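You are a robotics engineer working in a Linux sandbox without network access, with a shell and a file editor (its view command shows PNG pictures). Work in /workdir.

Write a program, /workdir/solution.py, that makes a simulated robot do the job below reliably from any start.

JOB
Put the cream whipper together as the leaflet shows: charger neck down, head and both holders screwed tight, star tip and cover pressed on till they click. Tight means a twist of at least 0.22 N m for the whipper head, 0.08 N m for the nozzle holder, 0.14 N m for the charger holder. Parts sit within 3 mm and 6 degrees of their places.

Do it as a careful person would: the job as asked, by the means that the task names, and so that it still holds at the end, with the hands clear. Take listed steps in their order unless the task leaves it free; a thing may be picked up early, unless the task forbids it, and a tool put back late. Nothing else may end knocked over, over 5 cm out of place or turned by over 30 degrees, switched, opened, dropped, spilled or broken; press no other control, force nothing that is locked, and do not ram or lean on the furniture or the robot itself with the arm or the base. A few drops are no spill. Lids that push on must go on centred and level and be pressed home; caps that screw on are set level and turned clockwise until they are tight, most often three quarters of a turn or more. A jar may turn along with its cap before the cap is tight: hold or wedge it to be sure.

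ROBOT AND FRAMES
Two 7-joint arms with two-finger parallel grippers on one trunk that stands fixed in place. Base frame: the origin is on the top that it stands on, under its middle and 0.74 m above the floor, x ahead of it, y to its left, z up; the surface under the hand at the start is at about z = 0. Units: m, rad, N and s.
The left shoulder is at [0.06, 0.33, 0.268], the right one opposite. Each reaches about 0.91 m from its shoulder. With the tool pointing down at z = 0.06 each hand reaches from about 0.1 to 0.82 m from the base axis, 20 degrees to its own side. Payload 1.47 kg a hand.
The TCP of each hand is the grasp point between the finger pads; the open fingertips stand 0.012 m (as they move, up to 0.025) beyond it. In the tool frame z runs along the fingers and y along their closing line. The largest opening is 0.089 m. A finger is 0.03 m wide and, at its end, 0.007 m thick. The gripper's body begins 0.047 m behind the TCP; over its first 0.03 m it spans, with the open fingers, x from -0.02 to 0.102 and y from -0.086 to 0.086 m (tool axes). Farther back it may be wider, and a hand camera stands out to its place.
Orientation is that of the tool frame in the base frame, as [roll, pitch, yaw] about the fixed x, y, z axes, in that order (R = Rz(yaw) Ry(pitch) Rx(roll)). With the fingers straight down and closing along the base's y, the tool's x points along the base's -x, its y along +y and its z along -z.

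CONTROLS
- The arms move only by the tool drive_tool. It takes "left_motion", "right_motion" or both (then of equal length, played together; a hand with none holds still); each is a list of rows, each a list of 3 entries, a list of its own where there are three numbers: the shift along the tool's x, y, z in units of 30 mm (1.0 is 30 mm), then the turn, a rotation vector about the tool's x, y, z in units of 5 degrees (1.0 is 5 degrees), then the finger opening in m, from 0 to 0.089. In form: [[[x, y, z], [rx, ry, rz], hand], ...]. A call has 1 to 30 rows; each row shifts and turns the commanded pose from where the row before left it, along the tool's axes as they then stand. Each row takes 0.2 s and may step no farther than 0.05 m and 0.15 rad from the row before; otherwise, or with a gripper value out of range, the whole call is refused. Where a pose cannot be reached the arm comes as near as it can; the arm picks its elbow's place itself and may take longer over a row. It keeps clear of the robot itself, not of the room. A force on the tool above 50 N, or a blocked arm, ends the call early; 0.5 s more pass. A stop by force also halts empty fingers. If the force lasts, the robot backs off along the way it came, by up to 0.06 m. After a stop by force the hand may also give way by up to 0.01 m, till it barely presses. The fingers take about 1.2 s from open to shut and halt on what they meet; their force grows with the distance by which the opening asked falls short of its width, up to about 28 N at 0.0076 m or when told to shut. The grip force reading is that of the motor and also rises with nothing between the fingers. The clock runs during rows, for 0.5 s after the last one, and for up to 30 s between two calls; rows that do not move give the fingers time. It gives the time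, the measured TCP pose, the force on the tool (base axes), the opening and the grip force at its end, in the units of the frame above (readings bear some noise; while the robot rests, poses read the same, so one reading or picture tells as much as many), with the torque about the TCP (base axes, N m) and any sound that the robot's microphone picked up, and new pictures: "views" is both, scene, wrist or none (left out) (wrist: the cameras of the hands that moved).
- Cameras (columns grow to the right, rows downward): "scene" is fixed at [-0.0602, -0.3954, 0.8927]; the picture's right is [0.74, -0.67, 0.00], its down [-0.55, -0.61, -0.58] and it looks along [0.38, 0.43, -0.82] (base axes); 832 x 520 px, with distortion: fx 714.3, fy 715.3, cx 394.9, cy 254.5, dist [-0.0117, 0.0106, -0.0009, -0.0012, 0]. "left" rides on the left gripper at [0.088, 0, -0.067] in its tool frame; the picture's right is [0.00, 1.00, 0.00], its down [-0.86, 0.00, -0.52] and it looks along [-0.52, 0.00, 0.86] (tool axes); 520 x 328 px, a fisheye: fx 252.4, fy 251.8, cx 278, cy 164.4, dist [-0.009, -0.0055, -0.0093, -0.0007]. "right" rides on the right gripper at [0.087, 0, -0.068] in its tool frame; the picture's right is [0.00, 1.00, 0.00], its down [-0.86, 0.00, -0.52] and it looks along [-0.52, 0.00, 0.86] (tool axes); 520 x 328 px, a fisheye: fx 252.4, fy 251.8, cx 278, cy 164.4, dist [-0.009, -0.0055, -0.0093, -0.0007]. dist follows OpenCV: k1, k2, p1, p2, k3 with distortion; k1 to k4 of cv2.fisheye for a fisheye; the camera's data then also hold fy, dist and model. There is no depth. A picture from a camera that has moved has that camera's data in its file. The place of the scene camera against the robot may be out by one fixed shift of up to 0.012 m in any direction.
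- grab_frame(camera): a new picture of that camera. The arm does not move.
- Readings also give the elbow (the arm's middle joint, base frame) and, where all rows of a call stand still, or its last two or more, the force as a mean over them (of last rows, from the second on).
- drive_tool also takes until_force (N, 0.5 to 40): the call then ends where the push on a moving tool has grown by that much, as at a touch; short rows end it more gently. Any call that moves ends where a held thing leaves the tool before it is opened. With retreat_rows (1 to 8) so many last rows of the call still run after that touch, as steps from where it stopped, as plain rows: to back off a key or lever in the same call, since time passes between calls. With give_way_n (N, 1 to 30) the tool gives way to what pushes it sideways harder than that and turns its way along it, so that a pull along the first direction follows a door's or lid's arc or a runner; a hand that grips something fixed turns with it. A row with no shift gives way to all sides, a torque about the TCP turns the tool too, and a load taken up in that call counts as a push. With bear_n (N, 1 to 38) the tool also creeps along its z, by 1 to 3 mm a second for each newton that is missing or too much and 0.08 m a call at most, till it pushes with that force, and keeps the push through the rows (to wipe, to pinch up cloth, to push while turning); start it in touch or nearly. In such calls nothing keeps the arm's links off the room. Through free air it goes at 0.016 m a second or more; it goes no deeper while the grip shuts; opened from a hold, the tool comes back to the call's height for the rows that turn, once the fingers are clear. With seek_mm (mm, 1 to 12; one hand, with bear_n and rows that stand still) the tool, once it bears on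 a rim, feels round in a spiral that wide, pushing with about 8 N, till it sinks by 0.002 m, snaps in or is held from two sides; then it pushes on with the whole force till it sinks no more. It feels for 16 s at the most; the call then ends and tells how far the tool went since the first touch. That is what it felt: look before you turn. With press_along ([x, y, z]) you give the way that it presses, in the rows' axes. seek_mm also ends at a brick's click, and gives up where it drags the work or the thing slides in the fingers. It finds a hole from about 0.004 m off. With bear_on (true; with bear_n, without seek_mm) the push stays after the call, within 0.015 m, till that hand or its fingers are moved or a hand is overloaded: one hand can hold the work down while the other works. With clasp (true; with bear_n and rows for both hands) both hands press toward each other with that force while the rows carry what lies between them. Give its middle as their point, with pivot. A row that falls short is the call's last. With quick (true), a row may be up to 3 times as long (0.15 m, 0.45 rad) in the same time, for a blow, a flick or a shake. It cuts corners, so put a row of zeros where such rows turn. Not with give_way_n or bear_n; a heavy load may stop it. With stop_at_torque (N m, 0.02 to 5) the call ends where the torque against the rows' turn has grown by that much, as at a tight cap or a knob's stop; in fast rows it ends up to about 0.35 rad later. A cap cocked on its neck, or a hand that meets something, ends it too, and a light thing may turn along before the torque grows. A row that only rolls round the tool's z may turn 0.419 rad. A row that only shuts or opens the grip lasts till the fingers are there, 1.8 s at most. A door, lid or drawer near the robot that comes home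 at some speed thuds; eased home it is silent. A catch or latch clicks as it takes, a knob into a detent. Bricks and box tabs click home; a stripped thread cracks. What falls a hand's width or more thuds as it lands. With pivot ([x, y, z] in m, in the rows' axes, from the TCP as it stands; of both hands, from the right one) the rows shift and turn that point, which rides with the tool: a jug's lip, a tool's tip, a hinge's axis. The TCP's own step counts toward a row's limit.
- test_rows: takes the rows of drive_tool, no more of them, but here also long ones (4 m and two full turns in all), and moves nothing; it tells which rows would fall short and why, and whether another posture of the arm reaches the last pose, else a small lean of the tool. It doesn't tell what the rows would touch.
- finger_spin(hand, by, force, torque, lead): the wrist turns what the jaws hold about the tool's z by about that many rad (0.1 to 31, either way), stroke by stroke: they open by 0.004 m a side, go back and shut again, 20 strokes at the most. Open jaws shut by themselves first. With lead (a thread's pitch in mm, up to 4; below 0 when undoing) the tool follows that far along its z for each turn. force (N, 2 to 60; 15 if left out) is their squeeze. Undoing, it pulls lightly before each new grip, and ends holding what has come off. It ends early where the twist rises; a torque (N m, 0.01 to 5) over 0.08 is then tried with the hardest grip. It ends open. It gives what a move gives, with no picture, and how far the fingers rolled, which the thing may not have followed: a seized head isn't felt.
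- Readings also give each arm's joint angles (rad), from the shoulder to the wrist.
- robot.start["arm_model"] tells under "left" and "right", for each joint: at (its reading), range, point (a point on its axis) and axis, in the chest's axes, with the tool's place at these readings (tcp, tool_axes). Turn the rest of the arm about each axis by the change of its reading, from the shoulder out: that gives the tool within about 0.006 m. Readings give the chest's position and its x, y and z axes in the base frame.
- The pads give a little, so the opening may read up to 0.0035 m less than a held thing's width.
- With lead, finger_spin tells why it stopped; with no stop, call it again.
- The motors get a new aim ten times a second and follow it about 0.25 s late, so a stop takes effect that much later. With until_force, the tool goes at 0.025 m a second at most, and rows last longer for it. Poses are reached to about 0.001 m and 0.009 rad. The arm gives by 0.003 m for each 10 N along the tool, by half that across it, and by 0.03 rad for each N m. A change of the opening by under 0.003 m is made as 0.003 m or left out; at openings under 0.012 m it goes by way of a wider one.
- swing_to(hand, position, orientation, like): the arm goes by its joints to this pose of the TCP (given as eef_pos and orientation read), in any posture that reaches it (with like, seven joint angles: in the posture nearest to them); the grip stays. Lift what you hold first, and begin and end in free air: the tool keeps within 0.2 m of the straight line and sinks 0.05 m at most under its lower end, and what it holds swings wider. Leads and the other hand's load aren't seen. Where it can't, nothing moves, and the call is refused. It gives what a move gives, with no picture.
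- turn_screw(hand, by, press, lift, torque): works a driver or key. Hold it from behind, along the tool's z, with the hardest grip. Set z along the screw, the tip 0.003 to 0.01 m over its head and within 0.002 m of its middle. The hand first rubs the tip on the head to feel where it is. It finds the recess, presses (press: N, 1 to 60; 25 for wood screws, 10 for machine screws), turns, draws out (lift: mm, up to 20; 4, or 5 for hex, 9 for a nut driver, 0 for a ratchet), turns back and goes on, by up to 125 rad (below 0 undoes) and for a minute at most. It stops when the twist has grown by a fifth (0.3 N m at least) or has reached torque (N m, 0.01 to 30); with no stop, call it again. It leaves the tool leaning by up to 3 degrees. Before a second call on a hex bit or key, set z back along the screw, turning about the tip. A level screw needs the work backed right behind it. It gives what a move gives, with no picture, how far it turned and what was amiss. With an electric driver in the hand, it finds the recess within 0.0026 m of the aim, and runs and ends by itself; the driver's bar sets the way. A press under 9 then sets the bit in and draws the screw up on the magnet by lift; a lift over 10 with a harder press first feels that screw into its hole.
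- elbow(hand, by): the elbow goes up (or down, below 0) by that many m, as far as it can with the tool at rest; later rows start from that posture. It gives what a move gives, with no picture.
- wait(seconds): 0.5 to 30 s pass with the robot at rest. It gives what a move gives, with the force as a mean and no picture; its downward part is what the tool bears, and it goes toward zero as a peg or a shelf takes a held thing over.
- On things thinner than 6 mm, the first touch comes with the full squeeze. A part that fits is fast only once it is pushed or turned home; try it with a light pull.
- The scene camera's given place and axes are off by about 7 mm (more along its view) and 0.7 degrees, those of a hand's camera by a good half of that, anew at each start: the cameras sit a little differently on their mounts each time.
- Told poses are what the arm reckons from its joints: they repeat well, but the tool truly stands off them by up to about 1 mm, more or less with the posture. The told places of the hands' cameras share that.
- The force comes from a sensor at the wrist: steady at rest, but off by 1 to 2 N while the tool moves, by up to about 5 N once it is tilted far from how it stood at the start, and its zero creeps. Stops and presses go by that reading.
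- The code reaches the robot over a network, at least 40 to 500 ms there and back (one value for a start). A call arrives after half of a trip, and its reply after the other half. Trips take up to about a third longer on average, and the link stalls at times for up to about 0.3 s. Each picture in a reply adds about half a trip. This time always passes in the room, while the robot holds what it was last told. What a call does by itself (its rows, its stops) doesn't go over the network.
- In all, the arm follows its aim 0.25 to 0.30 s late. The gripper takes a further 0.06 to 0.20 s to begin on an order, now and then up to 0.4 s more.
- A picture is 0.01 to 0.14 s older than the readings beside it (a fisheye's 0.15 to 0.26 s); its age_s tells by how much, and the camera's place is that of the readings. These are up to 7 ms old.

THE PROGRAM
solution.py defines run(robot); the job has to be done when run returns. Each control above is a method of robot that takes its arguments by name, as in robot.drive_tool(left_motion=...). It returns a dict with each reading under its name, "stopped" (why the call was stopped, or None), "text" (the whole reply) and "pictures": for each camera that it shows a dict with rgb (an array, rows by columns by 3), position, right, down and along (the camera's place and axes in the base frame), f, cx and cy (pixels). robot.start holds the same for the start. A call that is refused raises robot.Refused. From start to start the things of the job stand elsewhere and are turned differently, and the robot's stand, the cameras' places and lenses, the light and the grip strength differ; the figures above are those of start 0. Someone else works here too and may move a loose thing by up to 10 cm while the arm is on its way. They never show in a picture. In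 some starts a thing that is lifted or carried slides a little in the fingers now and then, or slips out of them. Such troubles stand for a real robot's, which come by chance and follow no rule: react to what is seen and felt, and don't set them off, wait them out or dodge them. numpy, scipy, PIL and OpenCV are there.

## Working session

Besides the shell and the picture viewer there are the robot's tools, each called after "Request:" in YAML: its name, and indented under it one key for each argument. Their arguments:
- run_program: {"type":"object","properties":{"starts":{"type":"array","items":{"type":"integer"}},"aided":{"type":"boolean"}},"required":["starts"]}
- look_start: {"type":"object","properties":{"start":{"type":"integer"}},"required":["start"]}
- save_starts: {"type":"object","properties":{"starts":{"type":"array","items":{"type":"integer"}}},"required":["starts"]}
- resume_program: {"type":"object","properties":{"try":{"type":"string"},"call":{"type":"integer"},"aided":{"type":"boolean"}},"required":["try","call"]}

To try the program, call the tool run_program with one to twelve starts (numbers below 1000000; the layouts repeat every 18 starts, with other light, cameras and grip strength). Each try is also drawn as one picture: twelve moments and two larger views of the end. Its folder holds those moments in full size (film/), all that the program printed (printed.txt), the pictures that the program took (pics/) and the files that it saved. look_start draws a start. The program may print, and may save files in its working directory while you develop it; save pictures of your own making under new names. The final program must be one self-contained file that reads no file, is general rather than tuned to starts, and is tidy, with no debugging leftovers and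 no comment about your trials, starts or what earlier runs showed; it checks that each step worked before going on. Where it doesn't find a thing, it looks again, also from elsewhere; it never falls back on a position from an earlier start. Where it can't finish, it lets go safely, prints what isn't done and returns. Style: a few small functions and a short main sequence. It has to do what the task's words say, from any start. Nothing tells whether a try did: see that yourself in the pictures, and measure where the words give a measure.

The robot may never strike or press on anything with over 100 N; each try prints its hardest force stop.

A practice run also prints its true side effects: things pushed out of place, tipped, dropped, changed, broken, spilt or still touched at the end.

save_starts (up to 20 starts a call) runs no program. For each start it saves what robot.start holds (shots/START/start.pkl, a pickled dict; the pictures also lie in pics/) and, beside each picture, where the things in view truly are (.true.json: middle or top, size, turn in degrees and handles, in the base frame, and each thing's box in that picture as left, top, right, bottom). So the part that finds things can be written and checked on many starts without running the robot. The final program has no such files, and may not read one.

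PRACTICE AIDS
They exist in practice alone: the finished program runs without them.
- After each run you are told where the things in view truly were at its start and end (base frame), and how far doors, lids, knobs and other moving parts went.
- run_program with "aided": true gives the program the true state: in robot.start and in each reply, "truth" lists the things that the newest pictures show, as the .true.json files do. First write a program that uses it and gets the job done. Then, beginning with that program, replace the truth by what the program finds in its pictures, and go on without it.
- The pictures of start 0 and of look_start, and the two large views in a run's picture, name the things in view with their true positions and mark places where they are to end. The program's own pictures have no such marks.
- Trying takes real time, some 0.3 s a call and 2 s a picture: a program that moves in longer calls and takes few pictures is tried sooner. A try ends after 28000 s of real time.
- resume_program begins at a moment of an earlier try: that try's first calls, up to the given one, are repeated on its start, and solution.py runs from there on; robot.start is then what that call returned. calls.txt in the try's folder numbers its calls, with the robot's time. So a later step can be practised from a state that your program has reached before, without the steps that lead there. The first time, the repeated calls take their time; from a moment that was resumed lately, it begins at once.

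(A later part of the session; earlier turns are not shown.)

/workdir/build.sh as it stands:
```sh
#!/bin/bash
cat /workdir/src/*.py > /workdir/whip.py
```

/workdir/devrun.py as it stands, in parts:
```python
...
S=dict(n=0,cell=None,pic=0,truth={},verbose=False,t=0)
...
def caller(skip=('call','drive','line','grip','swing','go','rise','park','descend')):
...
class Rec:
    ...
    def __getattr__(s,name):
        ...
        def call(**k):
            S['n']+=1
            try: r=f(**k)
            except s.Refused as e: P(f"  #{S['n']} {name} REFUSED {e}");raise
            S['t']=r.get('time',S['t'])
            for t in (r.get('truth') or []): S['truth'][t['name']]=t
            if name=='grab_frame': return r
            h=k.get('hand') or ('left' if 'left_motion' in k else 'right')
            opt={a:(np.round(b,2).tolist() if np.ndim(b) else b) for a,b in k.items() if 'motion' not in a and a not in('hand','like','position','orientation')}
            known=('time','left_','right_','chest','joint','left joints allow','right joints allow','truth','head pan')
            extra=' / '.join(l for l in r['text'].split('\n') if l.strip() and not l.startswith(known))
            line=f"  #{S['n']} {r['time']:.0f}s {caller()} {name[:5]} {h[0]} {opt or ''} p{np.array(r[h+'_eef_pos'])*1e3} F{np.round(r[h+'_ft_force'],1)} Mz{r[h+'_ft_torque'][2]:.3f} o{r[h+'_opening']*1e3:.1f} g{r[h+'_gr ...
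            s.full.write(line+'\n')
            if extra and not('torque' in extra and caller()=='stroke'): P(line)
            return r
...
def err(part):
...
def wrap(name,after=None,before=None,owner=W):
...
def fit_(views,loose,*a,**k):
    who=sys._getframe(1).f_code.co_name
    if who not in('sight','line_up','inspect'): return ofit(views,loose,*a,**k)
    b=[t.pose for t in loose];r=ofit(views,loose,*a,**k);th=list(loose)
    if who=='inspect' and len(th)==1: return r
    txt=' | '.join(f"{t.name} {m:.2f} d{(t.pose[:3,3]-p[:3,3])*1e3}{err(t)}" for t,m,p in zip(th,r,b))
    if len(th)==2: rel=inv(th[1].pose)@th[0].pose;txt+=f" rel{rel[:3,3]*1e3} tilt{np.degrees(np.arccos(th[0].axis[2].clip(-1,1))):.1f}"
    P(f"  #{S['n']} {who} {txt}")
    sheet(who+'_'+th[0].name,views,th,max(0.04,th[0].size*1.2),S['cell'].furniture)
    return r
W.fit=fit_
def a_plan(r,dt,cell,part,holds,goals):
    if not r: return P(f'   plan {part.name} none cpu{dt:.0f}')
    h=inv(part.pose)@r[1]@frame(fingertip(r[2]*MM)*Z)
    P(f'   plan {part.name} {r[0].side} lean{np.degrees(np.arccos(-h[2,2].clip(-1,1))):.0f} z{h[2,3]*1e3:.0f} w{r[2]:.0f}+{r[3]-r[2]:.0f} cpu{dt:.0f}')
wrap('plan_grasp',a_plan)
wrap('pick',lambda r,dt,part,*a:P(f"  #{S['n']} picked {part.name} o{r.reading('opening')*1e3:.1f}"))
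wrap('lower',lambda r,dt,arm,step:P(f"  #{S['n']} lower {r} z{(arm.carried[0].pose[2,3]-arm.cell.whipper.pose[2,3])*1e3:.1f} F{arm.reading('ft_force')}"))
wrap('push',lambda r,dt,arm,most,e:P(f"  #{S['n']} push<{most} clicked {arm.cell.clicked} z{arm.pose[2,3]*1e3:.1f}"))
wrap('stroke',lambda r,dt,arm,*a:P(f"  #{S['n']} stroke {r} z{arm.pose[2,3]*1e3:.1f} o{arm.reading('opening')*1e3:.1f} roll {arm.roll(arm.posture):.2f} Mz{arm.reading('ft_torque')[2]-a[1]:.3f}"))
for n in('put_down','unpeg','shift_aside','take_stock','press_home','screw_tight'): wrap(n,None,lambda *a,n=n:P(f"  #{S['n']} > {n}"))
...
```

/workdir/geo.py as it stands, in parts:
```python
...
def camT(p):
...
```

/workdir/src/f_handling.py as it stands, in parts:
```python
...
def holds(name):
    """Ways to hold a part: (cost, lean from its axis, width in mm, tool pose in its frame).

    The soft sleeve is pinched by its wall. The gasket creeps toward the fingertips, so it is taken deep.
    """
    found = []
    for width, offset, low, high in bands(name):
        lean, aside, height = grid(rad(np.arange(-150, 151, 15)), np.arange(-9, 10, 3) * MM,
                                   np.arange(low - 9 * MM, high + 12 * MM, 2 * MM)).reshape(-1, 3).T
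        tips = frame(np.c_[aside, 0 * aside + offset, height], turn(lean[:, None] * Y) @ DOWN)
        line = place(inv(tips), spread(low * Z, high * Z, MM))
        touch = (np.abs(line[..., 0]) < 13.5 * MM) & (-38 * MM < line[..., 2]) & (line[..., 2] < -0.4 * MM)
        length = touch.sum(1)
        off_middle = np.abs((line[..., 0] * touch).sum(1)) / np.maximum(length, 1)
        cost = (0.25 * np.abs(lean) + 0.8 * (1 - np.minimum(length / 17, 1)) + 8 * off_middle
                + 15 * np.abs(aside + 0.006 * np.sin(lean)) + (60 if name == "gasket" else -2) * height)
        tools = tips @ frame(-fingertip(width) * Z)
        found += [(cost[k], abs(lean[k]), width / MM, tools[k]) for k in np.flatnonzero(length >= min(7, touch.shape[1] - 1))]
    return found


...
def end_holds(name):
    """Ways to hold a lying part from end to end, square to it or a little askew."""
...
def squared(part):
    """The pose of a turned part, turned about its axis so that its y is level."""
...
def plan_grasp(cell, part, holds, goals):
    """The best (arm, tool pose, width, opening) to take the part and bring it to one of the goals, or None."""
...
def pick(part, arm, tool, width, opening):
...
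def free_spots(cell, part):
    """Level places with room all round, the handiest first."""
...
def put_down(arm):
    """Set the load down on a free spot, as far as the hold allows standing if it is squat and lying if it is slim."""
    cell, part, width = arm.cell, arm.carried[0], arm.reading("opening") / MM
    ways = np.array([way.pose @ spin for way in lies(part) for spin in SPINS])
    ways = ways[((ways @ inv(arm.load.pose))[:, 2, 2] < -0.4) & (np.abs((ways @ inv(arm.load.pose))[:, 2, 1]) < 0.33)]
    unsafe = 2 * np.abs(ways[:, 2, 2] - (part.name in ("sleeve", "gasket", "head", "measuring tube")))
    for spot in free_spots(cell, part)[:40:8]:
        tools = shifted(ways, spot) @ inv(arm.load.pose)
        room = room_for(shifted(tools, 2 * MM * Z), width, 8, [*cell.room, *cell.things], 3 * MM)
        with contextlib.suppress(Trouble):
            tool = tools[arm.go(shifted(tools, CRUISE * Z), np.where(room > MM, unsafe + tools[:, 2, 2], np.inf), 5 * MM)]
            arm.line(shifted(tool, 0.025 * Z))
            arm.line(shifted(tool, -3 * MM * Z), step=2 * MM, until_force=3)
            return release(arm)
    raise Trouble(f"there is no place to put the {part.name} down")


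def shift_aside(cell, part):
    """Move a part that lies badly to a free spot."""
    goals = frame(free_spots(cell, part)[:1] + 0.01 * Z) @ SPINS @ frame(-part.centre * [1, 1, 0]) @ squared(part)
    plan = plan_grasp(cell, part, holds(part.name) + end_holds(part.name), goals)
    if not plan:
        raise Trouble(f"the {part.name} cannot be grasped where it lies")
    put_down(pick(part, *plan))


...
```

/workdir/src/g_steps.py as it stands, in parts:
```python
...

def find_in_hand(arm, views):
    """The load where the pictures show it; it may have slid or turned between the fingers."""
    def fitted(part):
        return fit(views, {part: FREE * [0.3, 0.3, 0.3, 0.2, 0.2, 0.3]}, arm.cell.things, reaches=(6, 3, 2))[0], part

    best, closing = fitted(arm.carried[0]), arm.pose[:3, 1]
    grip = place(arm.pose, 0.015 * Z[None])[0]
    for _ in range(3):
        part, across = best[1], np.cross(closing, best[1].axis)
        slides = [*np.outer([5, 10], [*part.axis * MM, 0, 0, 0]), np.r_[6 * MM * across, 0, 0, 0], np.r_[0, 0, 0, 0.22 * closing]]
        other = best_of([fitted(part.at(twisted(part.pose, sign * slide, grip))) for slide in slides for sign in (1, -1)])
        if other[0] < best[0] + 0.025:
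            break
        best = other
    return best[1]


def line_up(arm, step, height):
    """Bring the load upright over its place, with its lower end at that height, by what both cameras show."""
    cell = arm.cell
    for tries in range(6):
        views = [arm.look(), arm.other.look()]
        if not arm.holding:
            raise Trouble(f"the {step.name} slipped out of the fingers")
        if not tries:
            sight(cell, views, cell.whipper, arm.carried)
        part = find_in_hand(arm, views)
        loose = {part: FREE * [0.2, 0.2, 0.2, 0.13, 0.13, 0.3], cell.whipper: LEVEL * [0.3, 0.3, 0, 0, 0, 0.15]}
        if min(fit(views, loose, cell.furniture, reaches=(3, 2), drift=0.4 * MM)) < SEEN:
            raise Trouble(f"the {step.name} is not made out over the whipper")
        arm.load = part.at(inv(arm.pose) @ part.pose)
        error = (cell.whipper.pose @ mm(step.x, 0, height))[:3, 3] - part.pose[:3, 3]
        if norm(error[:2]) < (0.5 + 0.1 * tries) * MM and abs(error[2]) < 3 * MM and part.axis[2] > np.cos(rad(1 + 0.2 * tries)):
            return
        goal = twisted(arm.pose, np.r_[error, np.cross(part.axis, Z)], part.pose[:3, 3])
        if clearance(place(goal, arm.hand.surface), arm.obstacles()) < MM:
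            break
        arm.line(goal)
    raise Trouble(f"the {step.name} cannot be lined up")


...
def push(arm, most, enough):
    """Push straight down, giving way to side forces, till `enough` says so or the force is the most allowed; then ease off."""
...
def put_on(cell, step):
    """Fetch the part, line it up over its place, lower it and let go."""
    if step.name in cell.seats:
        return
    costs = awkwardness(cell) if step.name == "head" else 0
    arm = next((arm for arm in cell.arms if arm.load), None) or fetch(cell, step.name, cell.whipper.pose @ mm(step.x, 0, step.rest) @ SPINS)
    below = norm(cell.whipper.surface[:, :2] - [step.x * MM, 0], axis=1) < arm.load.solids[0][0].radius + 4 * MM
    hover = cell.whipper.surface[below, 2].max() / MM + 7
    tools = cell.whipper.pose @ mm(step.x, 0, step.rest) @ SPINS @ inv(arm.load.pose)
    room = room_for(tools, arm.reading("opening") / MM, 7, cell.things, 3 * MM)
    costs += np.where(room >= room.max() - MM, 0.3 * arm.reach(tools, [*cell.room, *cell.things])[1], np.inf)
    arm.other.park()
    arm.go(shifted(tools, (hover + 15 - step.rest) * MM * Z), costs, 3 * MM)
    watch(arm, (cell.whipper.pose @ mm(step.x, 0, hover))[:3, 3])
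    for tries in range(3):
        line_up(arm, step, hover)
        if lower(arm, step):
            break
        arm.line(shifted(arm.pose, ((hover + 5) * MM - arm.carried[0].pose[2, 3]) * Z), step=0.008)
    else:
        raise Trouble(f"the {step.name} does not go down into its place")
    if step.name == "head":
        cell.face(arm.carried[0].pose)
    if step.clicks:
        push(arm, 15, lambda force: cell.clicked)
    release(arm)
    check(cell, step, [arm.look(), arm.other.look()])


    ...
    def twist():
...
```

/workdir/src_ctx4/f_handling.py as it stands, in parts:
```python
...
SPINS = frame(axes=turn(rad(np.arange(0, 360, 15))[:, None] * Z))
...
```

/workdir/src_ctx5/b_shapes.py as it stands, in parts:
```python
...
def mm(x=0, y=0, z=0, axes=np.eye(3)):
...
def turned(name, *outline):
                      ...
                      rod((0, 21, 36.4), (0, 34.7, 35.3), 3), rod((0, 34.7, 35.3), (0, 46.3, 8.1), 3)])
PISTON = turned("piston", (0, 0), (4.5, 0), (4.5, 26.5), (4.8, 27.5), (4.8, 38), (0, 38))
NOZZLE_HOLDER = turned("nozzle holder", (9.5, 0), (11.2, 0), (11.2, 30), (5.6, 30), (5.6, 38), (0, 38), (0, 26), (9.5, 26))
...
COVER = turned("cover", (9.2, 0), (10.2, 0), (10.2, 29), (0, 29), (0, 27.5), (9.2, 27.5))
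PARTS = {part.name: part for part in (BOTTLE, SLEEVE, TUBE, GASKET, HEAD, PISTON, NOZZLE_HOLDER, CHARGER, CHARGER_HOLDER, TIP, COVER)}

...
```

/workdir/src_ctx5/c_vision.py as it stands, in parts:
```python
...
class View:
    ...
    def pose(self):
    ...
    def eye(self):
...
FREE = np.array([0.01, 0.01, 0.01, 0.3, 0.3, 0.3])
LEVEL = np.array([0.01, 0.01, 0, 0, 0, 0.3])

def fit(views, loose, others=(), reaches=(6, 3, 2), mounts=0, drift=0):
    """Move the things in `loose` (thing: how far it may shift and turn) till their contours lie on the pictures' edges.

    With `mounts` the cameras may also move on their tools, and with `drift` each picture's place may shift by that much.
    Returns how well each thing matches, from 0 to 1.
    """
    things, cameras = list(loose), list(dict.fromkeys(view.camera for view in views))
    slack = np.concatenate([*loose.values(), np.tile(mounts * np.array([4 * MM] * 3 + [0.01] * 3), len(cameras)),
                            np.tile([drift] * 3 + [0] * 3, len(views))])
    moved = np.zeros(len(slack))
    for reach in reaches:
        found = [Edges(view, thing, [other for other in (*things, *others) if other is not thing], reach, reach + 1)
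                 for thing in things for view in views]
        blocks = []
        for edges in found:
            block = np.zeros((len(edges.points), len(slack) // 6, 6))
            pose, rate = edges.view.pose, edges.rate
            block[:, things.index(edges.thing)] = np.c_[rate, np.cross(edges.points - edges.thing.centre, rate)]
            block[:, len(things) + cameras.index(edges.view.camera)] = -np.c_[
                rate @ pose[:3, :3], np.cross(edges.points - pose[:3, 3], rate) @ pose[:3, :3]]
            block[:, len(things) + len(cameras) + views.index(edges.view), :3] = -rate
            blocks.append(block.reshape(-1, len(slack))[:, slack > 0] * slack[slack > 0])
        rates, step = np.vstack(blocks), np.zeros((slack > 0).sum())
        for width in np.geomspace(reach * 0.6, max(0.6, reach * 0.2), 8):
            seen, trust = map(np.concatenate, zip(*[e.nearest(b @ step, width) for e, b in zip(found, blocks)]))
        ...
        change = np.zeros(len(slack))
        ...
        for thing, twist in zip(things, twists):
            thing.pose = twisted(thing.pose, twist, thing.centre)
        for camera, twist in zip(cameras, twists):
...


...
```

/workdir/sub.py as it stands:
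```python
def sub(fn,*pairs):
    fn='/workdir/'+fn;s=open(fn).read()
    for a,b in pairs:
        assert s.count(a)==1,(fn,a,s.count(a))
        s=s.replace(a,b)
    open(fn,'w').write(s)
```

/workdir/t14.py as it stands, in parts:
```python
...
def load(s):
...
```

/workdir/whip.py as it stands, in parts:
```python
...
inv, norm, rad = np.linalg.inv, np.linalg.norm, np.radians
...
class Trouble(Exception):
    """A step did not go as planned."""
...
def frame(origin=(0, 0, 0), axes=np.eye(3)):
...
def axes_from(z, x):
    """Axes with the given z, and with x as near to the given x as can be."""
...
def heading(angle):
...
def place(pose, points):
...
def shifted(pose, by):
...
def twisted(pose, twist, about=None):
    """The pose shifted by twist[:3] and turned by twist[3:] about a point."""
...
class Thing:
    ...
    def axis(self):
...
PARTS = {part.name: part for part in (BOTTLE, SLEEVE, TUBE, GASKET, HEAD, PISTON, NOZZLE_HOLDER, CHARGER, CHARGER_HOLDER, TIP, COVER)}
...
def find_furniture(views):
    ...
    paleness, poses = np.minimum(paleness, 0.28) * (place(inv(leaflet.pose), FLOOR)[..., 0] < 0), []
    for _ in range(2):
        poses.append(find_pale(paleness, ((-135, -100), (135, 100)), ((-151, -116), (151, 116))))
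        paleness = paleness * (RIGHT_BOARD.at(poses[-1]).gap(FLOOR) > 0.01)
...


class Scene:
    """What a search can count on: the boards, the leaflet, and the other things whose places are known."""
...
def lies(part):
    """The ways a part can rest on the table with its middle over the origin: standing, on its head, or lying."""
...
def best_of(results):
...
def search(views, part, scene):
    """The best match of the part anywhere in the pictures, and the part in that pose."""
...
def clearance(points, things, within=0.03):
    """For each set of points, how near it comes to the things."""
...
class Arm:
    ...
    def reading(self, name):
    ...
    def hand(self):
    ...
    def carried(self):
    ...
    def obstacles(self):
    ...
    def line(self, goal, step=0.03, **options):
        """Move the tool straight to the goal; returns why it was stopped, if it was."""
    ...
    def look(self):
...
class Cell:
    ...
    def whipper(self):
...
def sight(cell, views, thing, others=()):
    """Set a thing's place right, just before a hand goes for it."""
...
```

```bash
cd /workdir; cat plan_test.py fake.py; ls runs/045_start1 | grep -v "^o" 
```

```text
# planning test: kinematic fake, vision stubbed
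import os,warnings;warnings.simplefilter("ignore")
import sys,io,pickle,time,traceback,types
from fake import *
import whip as W
from multiprocessing import Pool
GT=pickle.load(open('gt.pkl','rb'))
class F2(Fake):
    def __init__(s,start):
        super().__init__(start);s.block={'left':0,'right':0};s.notes=[]
    def drive_tool(s,left_motion=None,right_motion=None,**k):
        h='left' if left_motion else 'right';a=s.arm(h);T=a.pose;q=a.posture[None];rows=left_motion or right_motion
        assert 1<=len(rows)<=30
        for sh,r,o in rows:
            assert norm(sh)*0.03<0.0501 and 0<=o<=0.089,(sh,r,o)
            T=T@frame(np.array(sh)*0.03,turn(np.array(r)*rad(5)));q,ok=a.solve(T[None],q,0)
            if not ok[0]:
                d=norm(a.chain(q)[0][0][:3,3]-T[:3,3])
                if d>1e-3 or Rotation.from_matrix(a.chain(q)[0][0][:3,:3].T@T[:3,:3]).magnitude()>0.13: s.notes.append(f'short {h} {d*1e3:.0f}mm {np.round(q[0],1)} {sys._getframe(4).f_code.co_name}');break
        s.put(h,q[0],T);s.state[h+'_opening']=max(o,s.block[h])
        if o>s.block[h]+1e-3: s.block[h]=0
        if 'until_force' not in k and 'bear_n' not in k and np.any([r[0] for r in rows]):
            P=place(T,a.outline())
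            for t in a.obstacles():
                if (g:=clearance(P,[t]))<-0.001: s.notes.append(f'HIT {h} {t.name} {g*1e3:.0f} in {sys._getframe(4).f_code.co_name}')
        return s.out(0.7+0.2*len(rows))
def one(st):
    rb=F2(st);G=GT[st];out=io.StringIO();sys.stdout=out;t0=time.time();W.RNG=np.random.default_rng(0)
    parts={m.name:m.at(G['parts'][m.name]) for m in TN.values()}
    for n in('sleeve','gasket'):
        if parts[n].axis[2]<-0.5: parts[n]=parts[n].at(parts[n].pose@mm(0,0,parts[n].solids[0][0].height*1e3,turn(np.pi*X)))
    W.find_furniture=lambda v:[f.at(p) for f,p in zip((LEFT_BOARD,RIGHT_BOARD,LEAFLET),G['F'])]
    W.search=lambda v,p,sc:(0.6,parts[p.name]);W.best_fit=lambda v,ps,sc:(0.6,ps[0]);W.refined=lambda v,p,sc:(0.6,p)
    W.fit=lambda v,loose,*a,**k:[0.6]*len(loose);W.nearest_views=lambda *a:[];W.Arm.look=lambda a:rb.out(1.2)
    def inspect(cell,step,views):
        z=cell.seats[step.name][2,3]*1e3 if step.name in cell.seats else None
        cell.mount(step.name,mm(step.x,0,step.seat if z is not None or (step.name=='sleeve' and st%2) else step.rest))
    W.inspect=inspect
    def push(arm,most,enough):
        if most>20: arm.cell.clicked=True
    W.push=push
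    cnt=[0]
    def stroke(arm,tight,zero):
        a=2.6-arm.roll(arm.posture);n=int(a/0.3)+1;arm.drive([(0*Z,a/n*Z)]*n,bear_n=3);cnt[0]+=a;print(f' st{np.degrees(a):.0f}',end='')
        if cnt[0]>6*np.pi:
            arm.drive([(0*Z,(6*np.pi-cnt[0])/n*Z)]*n,bear_n=3);cnt[0]=0;rb.t+=45;return True
    W.stroke=stroke
    og=O['grip']
    def grip(arm,o):
        fn=sys._getframe(1)
        if fn.f_code.co_name=='pick' and o==0: rb.block[arm.side]=fn.f_locals['width']*MM
        if fn.f_code.co_name=='bottle_held' and o<0.05: rb.block[arm.side]=0.051;print(f' [hold {arm.side} az{np.degrees(bearing(-arm.pose[:3,2])):.0f} {np.min(fn.f_locals["costs"],1).round(1)}]',end='')
        if fn.f_code.co_name=='screw_tight' and o==0: rb.block[arm.side]=fn.f_locals['width']
        og(arm,o)
        if fn.f_code.co_name=='touch_lightly': rb.state[arm.side+'_gripper_force']=1.5
    W.Arm.grip=grip
    def plan(cell,part,holds,goals):
        t=time.time();r=O['plan_grasp'](cell,part,holds,goals)
        if r: h=inv(part.pose)@r[1]@frame(fingertip(r[2]*MM)*Z);print(f' ({r[0].side[0]} lean{np.degrees(np.arccos(-h[2,2].clip(-1,1))):.0f} z{h[2,3]*1e3:.0f} w{r[2]:.0f}+{r[3]-r[2]:.0f} {time.time()-t:.0f}s)',end='')
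        else: print(f' (none {time.time()-t:.0f}s)',end='')
        return r
    W.plan_grasp=plan
    def fit_part(cell,step):
        print(f'\n   {step.name}:',end='');t=time.time();O['fit_part'](cell,step);print(f' {rb.t:.0f}s cpu{time.time()-t:.0f}',*dict.fromkeys(rb.notes),end='');rb.notes.clear()
    W.fit_part=fit_part
    def route(a,goal,e):
        t=time.time();r=O['route'](a,goal,e)
        if time.time()-t>3 or not len(r): rb.notes.append(f'route{e} {a.side} {time.time()-t:.0f}s n{len(r)} {sys._getframe(2).f_code.co_name}'+(f' {np.round(a.posture,1)}>{np.round(goal,1)}' if VERB else ''))
        return r
    W.Arm.route=route
    def tinit(e,*a):
        print(' <'+'>'.join(f'{f.name}:{f.lineno}' for f in traceback.extract_stack()[:-1] if 'whip' in f.filename)[-110:]+'>',end='');Exception.__init__(e,*a)
        if VERB: c=rb.cell;c.robot=None;pickle.dump(c,open(f'/tmp/cell{st}.pkl','wb'));c.robot=rb;raise SystemError
    W.Trouble.__init__=tinit
    def init(c,robot): rb.cell=c;O['init'](c,robot)
    W.Cell.__init__=init
    try: W.run(rb)
    except SystemError: print(*rb.notes)
    except Exception: traceback.print_exc(file=out)
    sys.stdout=sys.__stdout__
    return f'== {st} cpu {time.time()-t0:.0f} calls {rb.n} t {rb.t:.0f}'+out.getvalue()
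VERB=len(sys.argv)<4 and len(sys.argv)>1
O=dict(route=W.Arm.route,grip=W.Arm.grip,plan_grasp=W.plan_grasp,fit_part=W.fit_part,init=W.Cell.__init__)
if __name__=='__main__':
    with Pool(int(os.environ.get("NP",2))) as p:
        for r in p.imap(one,[int(a) for a in sys.argv[1:]] or range(18)): print(r,flush=True)
# kinematic stand-in for the robot (no physics, no pictures)
from dev import *
import pickle
class Fake:
    class Refused(Exception): pass
    def __init__(s,start):
        s.start=pickle.load(open(f'/workdir/shots/{start}/start.pkl','rb'));s.state={k:v for k,v in s.start.items()};s.state['stopped']=None;s.n=0;s.t=0;s.cell=None
    def arm(s,h): return s.cell.arms[h=='right']
    def put(s,h,q,T=None):
        T=s.arm(h).chain(np.array(q)[None])[0][0] if T is None else T
        s.state[h+'_joint angles']=list(q);s.state[h+'_eef_pos']=list(T[:3,3]);s.state[h+'_orientation']=list(Rotation.from_matrix(T[:3,:3]).as_euler('xyz'))
    def out(s,dt): s.n+=1;s.t+=dt;s.state['time']=s.t;s.state['text']='';return dict(s.state)
    def swing_to(s,hand,position,orientation,like): s.put(hand,like);return s.out(2)
    def drive_tool(s,left_motion=None,right_motion=None,**k):
        h='left' if left_motion else 'right';a=s.arm(h);T=a.pose;q=a.posture[None]
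        for sh,r,o in left_motion or right_motion:
            T=T@frame(np.array(sh)*0.03,turn(np.array(r)*rad(5)));q,ok=a.solve(T[None],q,0)
            if not ok[0]: print('   !! row falls short',h,np.round(q,2))
        s.put(h,q[0],T);s.state[h+'_opening']=o;return s.out(0.7+0.2*len(left_motion or right_motion))
    def wait(s,seconds): return s.out(seconds)
    def grab_frame(s,camera):
        a=s.arm(camera);C=a.pose@a.camera.told;p=dict(s.start['pictures'][camera]);p.update(position=C[:3,3],right=C[:3,0],down=C[:3,1],along=C[:3,2])
        return dict(s.out(0.5),pictures={camera:p})
calls.txt
calls_full.txt
ck_charger.pkl
ck_charger_holder.pkl
ck_cover.pkl
ck_head.pkl
ck_nozzle_holder.pkl
ck_piston.pkl
ck_star_tip.pkl
film
film.png
log.txt
pics
printed.txt
solution.py
```

```bash
cd /workdir; cp -r src src_ctx6; python3 - <<'E'
from sub import sub
sub('src/c_vision.py',
('def fit(views, loose, others=(), reaches=(6, 3, 2), mounts=0, drift=0):','def fit(views, loose, others=(), reaches=(6, 3, 2), mounts=0, drift=0, axes=np.eye(3)):'),
('(thing: how far it may shift and turn) till their contours lie on the pictures\' edges.','(thing: how far it may shift and turn in `axes`) till their contours lie on the pictures\' edges.'),
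('np.c_[rate, np.cross(edges.points - edges.thing.centre, rate)]','np.c_[rate @ axes, np.cross(edges.points - edges.thing.centre, rate) @ axes]'),
('thing.pose = twisted(thing.pose, twist, thing.centre)','thing.pose = twisted(thing.pose, np.r_[axes @ twist[:3], axes @ twist[3:]], thing.centre)'))
sub('src/b_shapes.py',
('PARTS = {part.name','SQUAT = ("sleeve", "measuring tube", "gasket", "head")\nPARTS = {part.name'))
sub('src/f_handling.py',
('''                + 15 * np.abs(aside + 0.006 * np.sin(lean)) + (60 if name == "gasket" else -2) * height)''',
'''                + 15 * np.abs(aside + 0.006 * np.sin(lean)) + (60 if name == "gasket" else -2) * height
                + 0.2 * np.maximum(-np.sin(lean), 0))'''),
('''    The soft sleeve is pinched by its wall. The gasket creeps toward the fingertips, so it is taken deep.
''','''    The soft sleeve is pinched by its wall. The gasket creeps toward the fingertips, so it is taken deep.
    The camera should be on the upper side, from where it also sees the place that the part goes to.
'''),
('(part.name in ("sleeve", "gasket", "head", "measuring tube"))','(part.name in SQUAT)'),
('''    """Move a part that lies badly to a free spot."""
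    goals = frame(free_spots(cell, part)[:1] + 0.01 * Z) @ SPINS @ frame(-part.centre * [1, 1, 0]) @ squared(part)
    plan = plan_grasp(cell, part, holds(part.name) + end_holds(part.name), goals)
    if not plan:
        raise Trouble(f"the {part.name} cannot be grasped where it lies")
    put_down(pick(part, *plan))
''','''    """Move a part that lies badly to a free spot, if possible by a hold that lets it be turned to a safer way of resting."""
    spots, rising = frame(free_spots(cell, part)[:1] + 3 * MM * Z), round(part.axis[2])
    for wanted in dict.fromkeys([rising + (rising < (part.name in SQUAT)), rising]):
        way = min(lies(part), key=lambda way: abs(way.axis[2] - wanted))
        goals = np.vstack([spots @ SPINS @ way.pose @ roll for roll in SPINS[::12]])
        if plan := plan_grasp(cell, part, holds(part.name) + end_holds(part.name), goals):
            return put_down(pick(part, *plan))
    raise Trouble(f"the {part.name} cannot be grasped where it lies")
'''))
s=open('src/g_steps.py').read()
a=s.index('def find_in_hand');b=s.index('def push(')
s=s[:a]+'''def find_in_hand(arm, views):
    """The load where the pictures show it, with the whipper set right against it.

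    The grasp tells a slim part's lean better than the pictures do, unless they clearly show that it has slid or turned.
    """
    def fitted(part):
        return fit(views, {part: slack}, arm.cell.things, reaches=(5, 3, 2), axes=axes)[0], part

    axes, grip = axes_from(Z, arm.pose[:3, 1]), place(arm.pose, 0.015 * Z[None])[0]
    slack = FREE * ([0.3, 0.3, 0.3, 0.15, 0.1, 0.3] if arm.load.name in SQUAT else [0.2, 0.2, 0.2, 0.005, 0.005, 0])
    best, closing = fitted(arm.carried[0]), axes[:, 0]
    for _ in range(4):
        part = best[1]
        slides = [*np.outer([4, 8], [*part.axis * MM, 0, 0, 0]), *np.outer([0.1, 0.2], [0, 0, 0, *closing]),
                  np.r_[5 * MM * np.cross(closing, part.axis), 0, 0, 0]]
        other = best_of([fitted(part.at(twisted(part.pose, sign * slide, grip))) for slide in slides for sign in (1, -1)])
        if other[0] < best[0] + 0.06:
            break
        best = other
    loose = {best[1]: 0.7 * slack, arm.cell.whipper: LEVEL * [0.3, 0.3, 0, 0, 0, 0.15]}
    if min(fit(views, loose, arm.cell.furniture, reaches=(3, 2), drift=0.5 * MM, axes=axes)) < SEEN - 0.05:
        raise Trouble(f"the {arm.load.name} is not made out over the whipper")
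    return best[1]


def line_up(arm, step, height):
    """Bring the load upright over its place, with its lower end at that height, by what both cameras show."""
    cell = arm.cell
    for tries in range(6):
        views = [arm.look(), arm.other.look()]
        if not arm.holding:
            raise Trouble(f"the {step.name} slipped out of the fingers")
        if not tries:
            sight(cell, views, cell.whipper, arm.carried)
        part = find_in_hand(arm, views)
        arm.load = part.at(inv(arm.pose) @ part.pose)
        error = (cell.whipper.pose @ mm(step.x, 0, height))[:3, 3] - part.pose[:3, 3]
        if norm(error[:2]) < (0.5 + 0.15 * tries) * MM and abs(error[2]) < 3 * MM and part.axis[2] > np.cos(rad(1 + 0.4 * tries)):
            return
        goal = twisted(arm.pose, np.r_[error, np.cross(part.axis, Z)], part.pose[:3, 3])
        if clearance(place(goal, arm.hand.surface), arm.obstacles()) < MM:
            break
        arm.line(goal)
    raise Trouble(f"the {step.name} cannot be lined up")


def lower(arm, step):
    """Lower the load into its place, dabbing round about if it lands on a rim. Returns whether it went down."""
    def above():
        return arm.carried[0].pose[2, 3] - arm.cell.whipper.pose[2, 3] - step.rest * MM

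    start = arm.pose
    for aside in [0 * Z, *1.2 * MM * heading(rad(np.arange(0, 360, 90))), *2.2 * MM * heading(rad(np.arange(45, 405, 45)))]:
        if aside.any():
            arm.line(shifted(arm.pose, 3 * MM * Z))
            arm.line(shifted(start, aside + (arm.pose - start)[2, 3] * Z))
        for _ in range(2):
            if above() > 1.5 * MM:
                arm.line(shifted(arm.pose, -(above() + 2 * MM) * Z), step=1.5 * MM, until_force=3)
        if above() < 4.5 * MM:
            return True
    return False


'''+s[b:]
s=s.replace('''    for tries in range(3):
        line_up(arm, step, hover)''','''    for _ in range(2):
        line_up(arm, step, hover)''')
open('src/g_steps.py','w').write(s)
E
python3 - <<'E'
import cv2,numpy as np
d='/workdir/runs/045_start1/pics/'
import os
print([f for f in sorted(os.listdir(d)) if f.endswith('png') and 395<int(f.split('_')[0])<440])
E
```

```text
['399_right.png', '426_left.png', '429_left.png', '433_left.png']
```

```bash
cd /workdir/runs/045_start1; python3 -c "
import cv2,numpy as np
a=[cv2.imread(f) for f in ['o0404_rev_piston.jpg','o0549_rev_piston.jpg']]
im=np.vstack([cv2.resize(x[60:240].reshape(180,3,300,3)[:,:,80:220].reshape(180,420,3),None,fx=2.5,fy=2.5,interpolation=cv2.INTER_CUBIC) for x in a]);print(im.shape);cv2.imwrite('/workdir/v/a.jpg',im)"; grep -n -A3 "^39[0-9]\b\|^ *39[0-9][ :]" calls.txt | head -8 | cut -c1-200
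```

```text
(900, 1050, 3)
390:390 607.9 s swing_to
391:391 610.3 s swing_to
392:392 612.6 s swing_to
393:393 614.0 s drive_tool
394:394 616.2 s swing_to
395:395 618.1 s swing_to
396:396 619.2 s wait
397:397 619.2 s grab_frame
```

View /workdir/v/a.jpg

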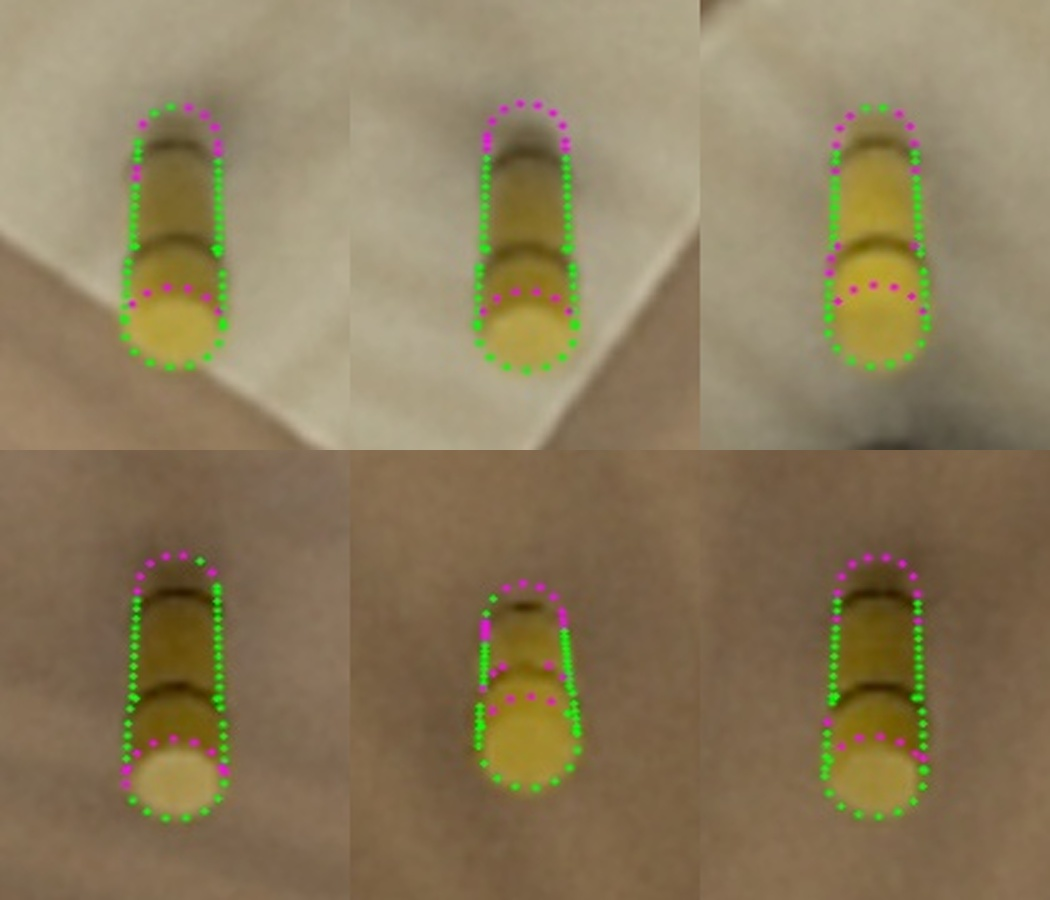

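```bash
cd /workdir; python3 - <<'E'
from sub import sub
sub('src/b_shapes.py',
('(0, 0), (4.5, 0), (4.5, 26.5), (4.8, 27.5), (4.8, 38), (0, 38))','(0, 0), (4.5, 0), (4.5, 7.4), (4.2, 7.4), (4.2, 9.2), (4.5, 9.2), (4.5, 26.4), (4.2, 26.4), (4.2, 28.2),\n                (4.8, 28.2), (4.8, 38), (0, 38))'))
E
./build.sh; ls -t t*.py | head -20 | while read f; do echo "$f: $(head -2 $f | tr '\n' ' ' | cut -c1-150)"; done; grep -l "search(" t*.py
```

```text
t18.py: from t17 import * import sys 
t19.py: from t17 import * c=cell_of(0,'star tip');part=c.parts['star tip'];ground=[TABLE,*c.furniture[:2]];near=[t for t in(*c.room,*c.things) if t is not par
t17.py: from fake import * import whip as W 
t16.py: from dev import * for z in (70,74): 
t14.py: from col import * from multiprocessing import Pool 
t15.py: from t14 import * ims=[];crops=[] 
t13.py: from col import * from multiprocessing import Pool 
t12.py: from dev import * def ray(p,u,v): 
t11.py: from ex2 import *;from fake import * c,n,m=pickle.load(open('/workdir/runs/026_start1/ck_gasket.pkl','rb'));L,R=c.arms 
t10.py: from xcell import *;from fake import * import whip 
t8.py: from xcell import * import types 
t9.py: from xcell import * import types 
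t7.py: from prof import * D=pickle.load(open('D2.pkl','rb')) 
t6.py: from prof import * import prof 
t4.py: from prof import * import prof 
t5.py: from prof import * import sys 
t3.py: from cal0 import * ims=[] 
t2.py: from cal0 import * V,cams,F,m=calibrate(0) 
t1.py: from dev import * P=pickle.load(open('runs/004_start0/close.pkl','rb')) 
t14.py
```

```bash
cd /workdir; cat t14.py; cat col.py | head -20
```

```text
from col import *
from multiprocessing import Pool
import sys
FU=pickle.load(open('furn.pkl','rb'))
def load(s):
    V,F,P=scene(s)
    for v,q in zip(V,survey(s)): v.camera.tint=FU[s]['cams'][q['h']][1]
    return V,F,P
def err(a,b):
    e=np.degrees(np.arccos(np.clip(a.axis@b.axis,-1,1)))
    if a.name=='head': e=np.degrees(Rotation.from_matrix(a.pose[:3,:3].T@b.pose[:3,:3]).magnitude())
    if a.name in('sleeve','gasket'): e=min(e,180-e)
    return norm(a.centre-b.centre)*1e3,e
def one(s):
    V,F,P=load(s);sc=Scene(F,[]);out=[]
    for n in COLOURS:
        t=time.time();m,p=search(V,PARTS[n],sc);p=p or PARTS[n]
        out.append((s,n,time.time()-t,(m,*err(p,P[n])),p.pose));sc.others.append(p)
    return out
if __name__=='__main__':
    with Pool(2) as p: R=sum(p.map(one,[int(a) for a in sys.argv[1:]] or range(18),1),[])
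    pickle.dump(R,open('found.pkl','wb'))
    for n in COLOURS:
        r=[x[:4] for x in R if x[1]==n];ok=[x for x in r if x[3][1]<2.5 and x[3][2]<8]
        print(n.ljust(15),'t%.1f'%np.mean([x[2] for x in r]),'ok',len(ok),'m %.2f..%.2f'%(min([x[3][0] for x in ok],default=0),max([x[3][0] for x in ok],default=0)),' '.join('[%d m%.2f %.0fmm %.0f°]'%(x[0],*x[3]) for x in r if x not in ok))
from dev import *
G=pickle.load(open('gt.pkl','rb'))
def scene(s):
    V,cams=views_of(survey(s))
    for h,c in cams.items(): c.error=G[s]['cams'][h]
    F=[f.at(p) for f,p in zip((LEFT_BOARD,RIGHT_BOARD,LEAFLET),G[s]['F'])]
    return V,F,{m.name:m.at(G[s]['parts'][m.name]) for m in TN.values()}
def feat(rgb):
    l=np.log(rgb+6);return np.stack([l[...,0]-l[...,1],l[...,2]-l[...,1],l.mean(-1)],-1)
if __name__=='__main__':
    S={}
    for s in range(18):
        V,F,P=scene(s);allt=F+list(P.values())
        g=grid(np.arange(0.08,0.56,0.012),np.arange(-0.4,0.46,0.012),[0.0005]).reshape(-1,3)
        onb=np.min([b.gap(g) for b in F[:2]],0);tb=g[onb>0.01];bd=g[onb<-0.0002]+0.009*Z
        for v in V:
            f=feat(v.rgb)
            def take(p,m=4):
                p=p[v.sample(v.clear,v.pixel(p))>m];p=p[~v.hidden(p,allt)];return v.sample(f,v.pixel(p))
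            b=take(bd);t=take(tb)
```

```bash
cd /workdir; cat > t20.py <<'E'
from t14 import *
def one(s):
    V,F,P=load(s);n=sys.argv[1];m,p=search(V,PARTS[n],Scene(F,[q for k,q in P.items() if k!=n]));return '[%d m%.2f %.1fmm %.0f° z%.1f]'%(s,m,*err(p,P[n]),P[n].axis[2])
if __name__=='__main__':
    with Pool(2) as p: print(*p.map(one,range(18),1))
E
python3 t20.py piston
python3 - <<'E'
from sub import sub
sub('devrun.py',
("if who not in('sight','line_up','inspect')","if who not in('sight','find_in_hand','inspect')"),
("""line=f"  #{S['n']} {r['time']:.0f}s {caller()}""","""line=f"  #{S['n']} {r['time']:.0f}s w{time.time()-S['w0']:.0f} {caller()}"""),
("W.fit=fit_\n","""W.fit=fit_
def b_find(arm,views):
    S['before']=arm.carried[0].pose
    try: pickle.dump(dict(views=[(v.lens,v.camera,v.hand.pose,round(arm.cell.arms[k if arm.side=='left' else 1-k].reading('opening')*1e3)) for k,v in enumerate(views)],pose=arm.pose,load=(arm.load.name,arm.load.pose),seats=arm.cell.seats,whipper=arm.cell.whipper.pose,truth=S['truth']),open(f"lu{S['n']:04d}.pkl",'wb'))
    except Exception as e: P('dump failed',e)
def a_find(r,dt,arm,views):
    d=inv(S['before'])@r.pose;a=np.degrees(np.arccos(d[2,2].clip(-1,1)))
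    if a>2 or norm(d[:3,3])>0.003: P(f"   in hand moved {d[:3,3]*1e3} {a:.0f}deg")
wrap('find_in_hand',a_find,b_find)
"""),
("""if extra and not('torque' in extra and caller()=='stroke'): P(line)""","""if extra and not('torque' in extra and caller()=='stroke') and not(caller()=='lower' and 'force on the tool' in extra): P(line)"""))
E
```

```text
[0 m0.50 0.5mm 2° z1.0] [1 m0.58 0.5mm 0° z1.0] [2 m0.57 0.4mm 1° z1.0] [3 m0.58 0.3mm 1° z1.0] [4 m0.43 7.5mm 1° z1.0] [5 m0.54 0.4mm 2° z1.0] [6 m0.55 0.3mm 1° z1.0] [7 m0.64 0.5mm 1° z1.0] [8 m0.60 0.5mm 1° z1.0] [9 m0.50 0.2mm 1° z1.0] [10 m0.57 0.5mm 1° z1.0] [11 m0.52 0.4mm 2° z1.0] [12 m0.62 0.1mm 1° z1.0] [13 m0.60 0.3mm 1° z1.0] [14 m0.54 0.6mm 0° z1.0] [15 m0.53 0.6mm 1° z1.0] [16 m0.61 0.6mm 0° z1.0] [17 m0.60 0.7mm 2° z1.0]
```

```bash
cd /workdir; sed -i 's/^VERB=.*/VERB=bool(os.environ.get("V"))/' plan_test.py; timeout 570 python3 plan_test.py 14 6 10 4 2>&1 | cut -c1-330
```

```text
== 14 cpu 37 calls 754 t 1368
   sleeve: (l lean0 z33 w7+16 1s) 156s cpu3
   measuring tube: (r lean0 z38 w29+16 1s) 220s cpu2
   gasket: (none 0s) (l lean0 z-9 w43+16 0s) (l lean30 z9 w7+16 0s) 337s cpu3
   head: (l lean0 z15 w57+16 0s) [hold left az60 [2.2 3.6]] st293 st240 st300 st240 st300 562s cpu4
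   piston: (r lean0 z27 w10+16 1s) 611s cpu2
   nozzle holder: (l lean75 z15 w22+16 0s) [hold left az60 [2.2 3.6]] st291 st291 st291 st291 855s cpu3
   charger: (r lean0 z41 w18+16 0s) 906s cpu1
   charger holder: (r lean90 z53 w30+16 0s) [hold left az60 [2.2 3.6]] st295 st295 st295 st295 1127s cpu4
   star tip: (r lean90 z13 w19+16 2s) 1226s cpu6
   cover: (none 3s) (r lean150 z19 w20+16 1s) (r lean90 z17 w20+16 1s) 1362s cpu9The whipper is put together.

== 6 cpu 99 calls 730 t 1334
   sleeve: (r lean0 z33 w7+16 1s) 166s cpu3
   measuring tube: (l lean0 z38 w29+16 1s) 214s cpu2
   gasket: (none 0s) (l lean0 z-9 w43+16 0s) (l lean30 z9 w7+16 0s) 332s cpu4
   head: (l lean0 z15 w57+16 0s) [hold left az55 [2.3 inf]] st301 st255 st300 st240 547s cpu4
   piston: (r lean0 z27 w10+16 1s) 600s cpu2
   nozzle holder: (r lean90 z17 w22+16 0s) [hold left az55 [2.3 inf]] st289 st289 st289 st289 824s cpu3
   charger: (r lean0 z41 w18+16 0s) 889s cpu1
   charger holder: (r lean75 z51 w30+16 0s) [hold left az55 [2.3 inf]] st300 st300 st300 st300 1113s cpu3
   star tip: (l lean90 z11 w19+16 0s) <run:1615>fit_part:1584>press_home:1474>park:958>park:886>go:867> 1219s cpu39 route1 left 4s n0 park route4 left 32s n0 park
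   cover: (l lean90 z17 w20+16 0s) <run:1615>fit_part:1584>press_home:1474>park:958>park:886>go:867> 1328s cpu37 route1 left 4s n0 park route4 left 30s n0 parkThe whipper is put together.

== 10 cpu 47 calls 735 t 1343
   sleeve: (l lean0 z33 w7+16 2s) 162s cpu5 route1 right 1s n0 watch
   measuring tube: (l lean75 z54 w29+16 3s) 221s cpu4
   gasket: (none 0s) (l lean0 z-9 w43+16 0s) (l lean30 z9 w7+16 1s) 336s cpu6 route1 right 1s n0 watch route1 right 0s n0 watch
   head: (r lean0 z15 w57+16 0s) [hold left az55 [2.2 3.2]] st294 st240 st300 st240 st300 571s cpu4
   piston: (r lean0 z27 w10+16 1s) 626s cpu2
   nozzle holder: (r lean75 z15 w22+16 0s) <run:1615>fit_part:1584>screw_tight:1537>bottle_held:1500>park:958>park:886>go:867> [hold left az55 [2.2 3.2]] st292 st292 st292 st292 850s cpu8 route1 right 1s n0 park route4 right 4s n0 park
   charger: (r lean0 z41 w18+16 0s) 901s cpu1
   charger holder: (r lean75 z51 w30+16 0s) [hold left az55 [2.2 3.2]] st296 st296 st296 st296 1122s cpu4
   star tip: (l lean90 z11 w19+16 0s) 1229s cpu2
   cover: (r lean75 z17 w20+16 1s) <run:1615>fit_part:1584>press_home:1474>park:958>park:886>go:867> 1337s cpu8 route1 right 1s n0 park route4 right 4s n0 parkThe whipper is put together.

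== 4 cpu 117 calls 769 t 1408
   sleeve: (r lean0 z33 w7+16 2s) 170s cpu4
   measuring tube: (r lean45 z50 w29+16 5s) <run:1615>fit_part:1583>put_on:1431>fetch:1291>pick:1191>reach_for:1181>go:867>Trouble with the measuring tube: the right arm finds no free way.
 (r lean45 z50 w29+16 4s) 275s cpu86 route1 right 3s n0 reach_for route4 right 24s n0 reach_for route1 right 2s n0 reach_for route4 right 22s n4 reach_for route1 right 1s n0 put_on route1 right 2s n0 put_on route4 right 13s n6 put_on route1 left 0s n0 watch route1 left 1s n0 watch HIT right hand -2 in rise
   gasket: (none 0s) (r lean0 z-9 w43+16 0s) (l lean30 z9 w7+16 0s) 422s cpu8 short right 1mm [ 1.3  1.3  0.   0.4 -0.   1.4  2.6] rise short right 3mm [ 1.3  1.2  0.   0.5 -0.   1.4  2.6] rise
   head: (l lean0 z15 w57+16 0s) [hold left az50 [2.6 inf]] st307 st270 st300 st240 636s cpu3
   piston: (r lean0 z27 w10+16 1s) 693s cpu2
   nozzle holder: (l lean75 z15 w22+16 0s) [hold left az50 [2.6 inf]] st295 st295 st295 st295 924s cpu4 route1 right 1s n0 watch
   charger: (l lean0 z41 w18+16 0s) 985s cpu1
   charger holder: (r lean75 z51 w30+16 0s) [hold left az50 [2.6 inf]] st292 st292 st292 st292 1212s cpu3
   star tip: (l lean90 z11 w19+16 0s) 1312s cpu2
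   cover: (l lean90 z17 w20+16 0s) 1404s cpu2The whipper is put together.
```

```bash
cd /workdir; cat > solution.py <<'E'
import sys; sys.path.insert(0,'/workdir')
import devrun
def run(robot): devrun.run(robot)
E
```

```text
(no output)
```

Request:
run_program:
  starts: [0,9]
  aided: true

```text
start 0: the program ran to its end; ended at 3276 s after 1778 calls; force stops 0; side effects: cw cover is still touched; picture: runs/046_start0/film.png
truly, at the start (base frame, m): whipper bottle middle [0.305, -0.066, 0.059], turned -94.0 degrees; grip sleeve middle [0.246, 0.06, 0.032], turned 81.0 degrees; measuring tube middle [0.369, 0.275, 0.019], turned 159.0 degrees; gasket middle [0.42, 0.18, 0.022], turned 90.0 degrees; valve piston middle [0.225, -0.195, 0.028], turned 81.0 degrees; cream charger middle [0.449, -0.16, 0.033], turned -91.0 degrees; whipper head middle [0.411, 0.027, 0.038], turned -158.0 degrees; nozzle holder middle [0.484, -0.302, 0.021], turned 72.0 degrees; charger holder middle [0.24, -0.263, 0.024], turned -20.0 degrees; star tip middle [0.519, -0.245, 0.008], turned 34.0 degrees; tip cover middle [0.396, -0.278, 0.019], turned 141.0 degrees; drying board middle [0.365, 0.13, 0.012], turned -90.0 degrees; drying board middle [0.358, -0.274, 0.019], turned -89.0 degrees; leaflet middle [0.63, -0.07, 0.133], turned -90.0 degrees
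truly, at the end (base frame, m): whipper bottle middle [0.308, -0.068, 0.059], turned -98.0 degrees; grip sleeve middle [0.3, -0.067, 0.034], turned 28.0 degrees; whipper head middle [0.306, -0.078, 0.135], turned 168.0 degrees; nozzle holder middle [0.325, -0.072, 0.173], turned -39.0 degrees; charger holder middle [0.294, -0.065, 0.182], turned 3.0 degrees; star tip middle [0.325, -0.072, 0.202], turned 96.0 degrees; tip cover middle [0.221, -0.521, 0.33], turned 1.0 degrees; drying board middle [0.358, -0.274, 0.019], turned -89.0 degrees

start 9: the program ran to its end; ended at 1725 s after 1034 calls; force stops 0; side effects: none; picture: runs/046_start9/film.png
truly, at the start (base frame, m): whipper bottle middle [0.21, 0.058, 0.059], turned -86.0 degrees; grip sleeve middle [0.115, 0.195, 0.028], turned -114.0 degrees; measuring tube middle [0.281, 0.435, 0.019], turned -1.0 degrees; gasket middle [0.32, 0.33, 0.022], turned 90.0 degrees; valve piston middle [0.207, -0.226, 0.028], turned 20.0 degrees; cream charger middle [0.372, -0.038, 0.042], turned 76.0 degrees; whipper head middle [0.359, 0.221, 0.038], turned -70.0 degrees; nozzle holder middle [0.464, -0.162, 0.011], turned -165.0 degrees; charger holder middle [0.155, -0.124, 0.024], turned -154.0 degrees; star tip middle [0.203, -0.109, 0.017], turned -18.0 degrees; tip cover middle [0.128, -0.187, 0.019], turned -32.0 degrees; leaflet middle [0.53, 0.086, 0.133], turned -90.0 degrees; drying board middle [0.265, 0.28, 0.012], turned -90.0 degrees; drying board middle [0.258, -0.126, 0.019], turned -87.0 degrees
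truly, at the end (base frame, m): whipper bottle middle [0.209, 0.06, 0.059], turned -93.0 degrees; grip sleeve middle [0.204, 0.066, 0.034], turned -66.0 degrees; cream charger middle [0.372, -0.038, 0.042], turned 76.0 degrees; whipper head middle [0.207, 0.05, 0.135], turned 167.0 degrees; nozzle holder middle [0.22, 0.055, 0.18], turned -105.0 degrees; charger holder middle [0.155, -0.126, 0.024], turned -69.0 degrees; star tip middle [0.203, -0.109, 0.017], turned -18.0 degrees; tip cover middle [0.13, -0.188, 0.019], turned -34.0 degrees; drying board middle [0.265, 0.28, 0.012], turned -90.0 degrees
```

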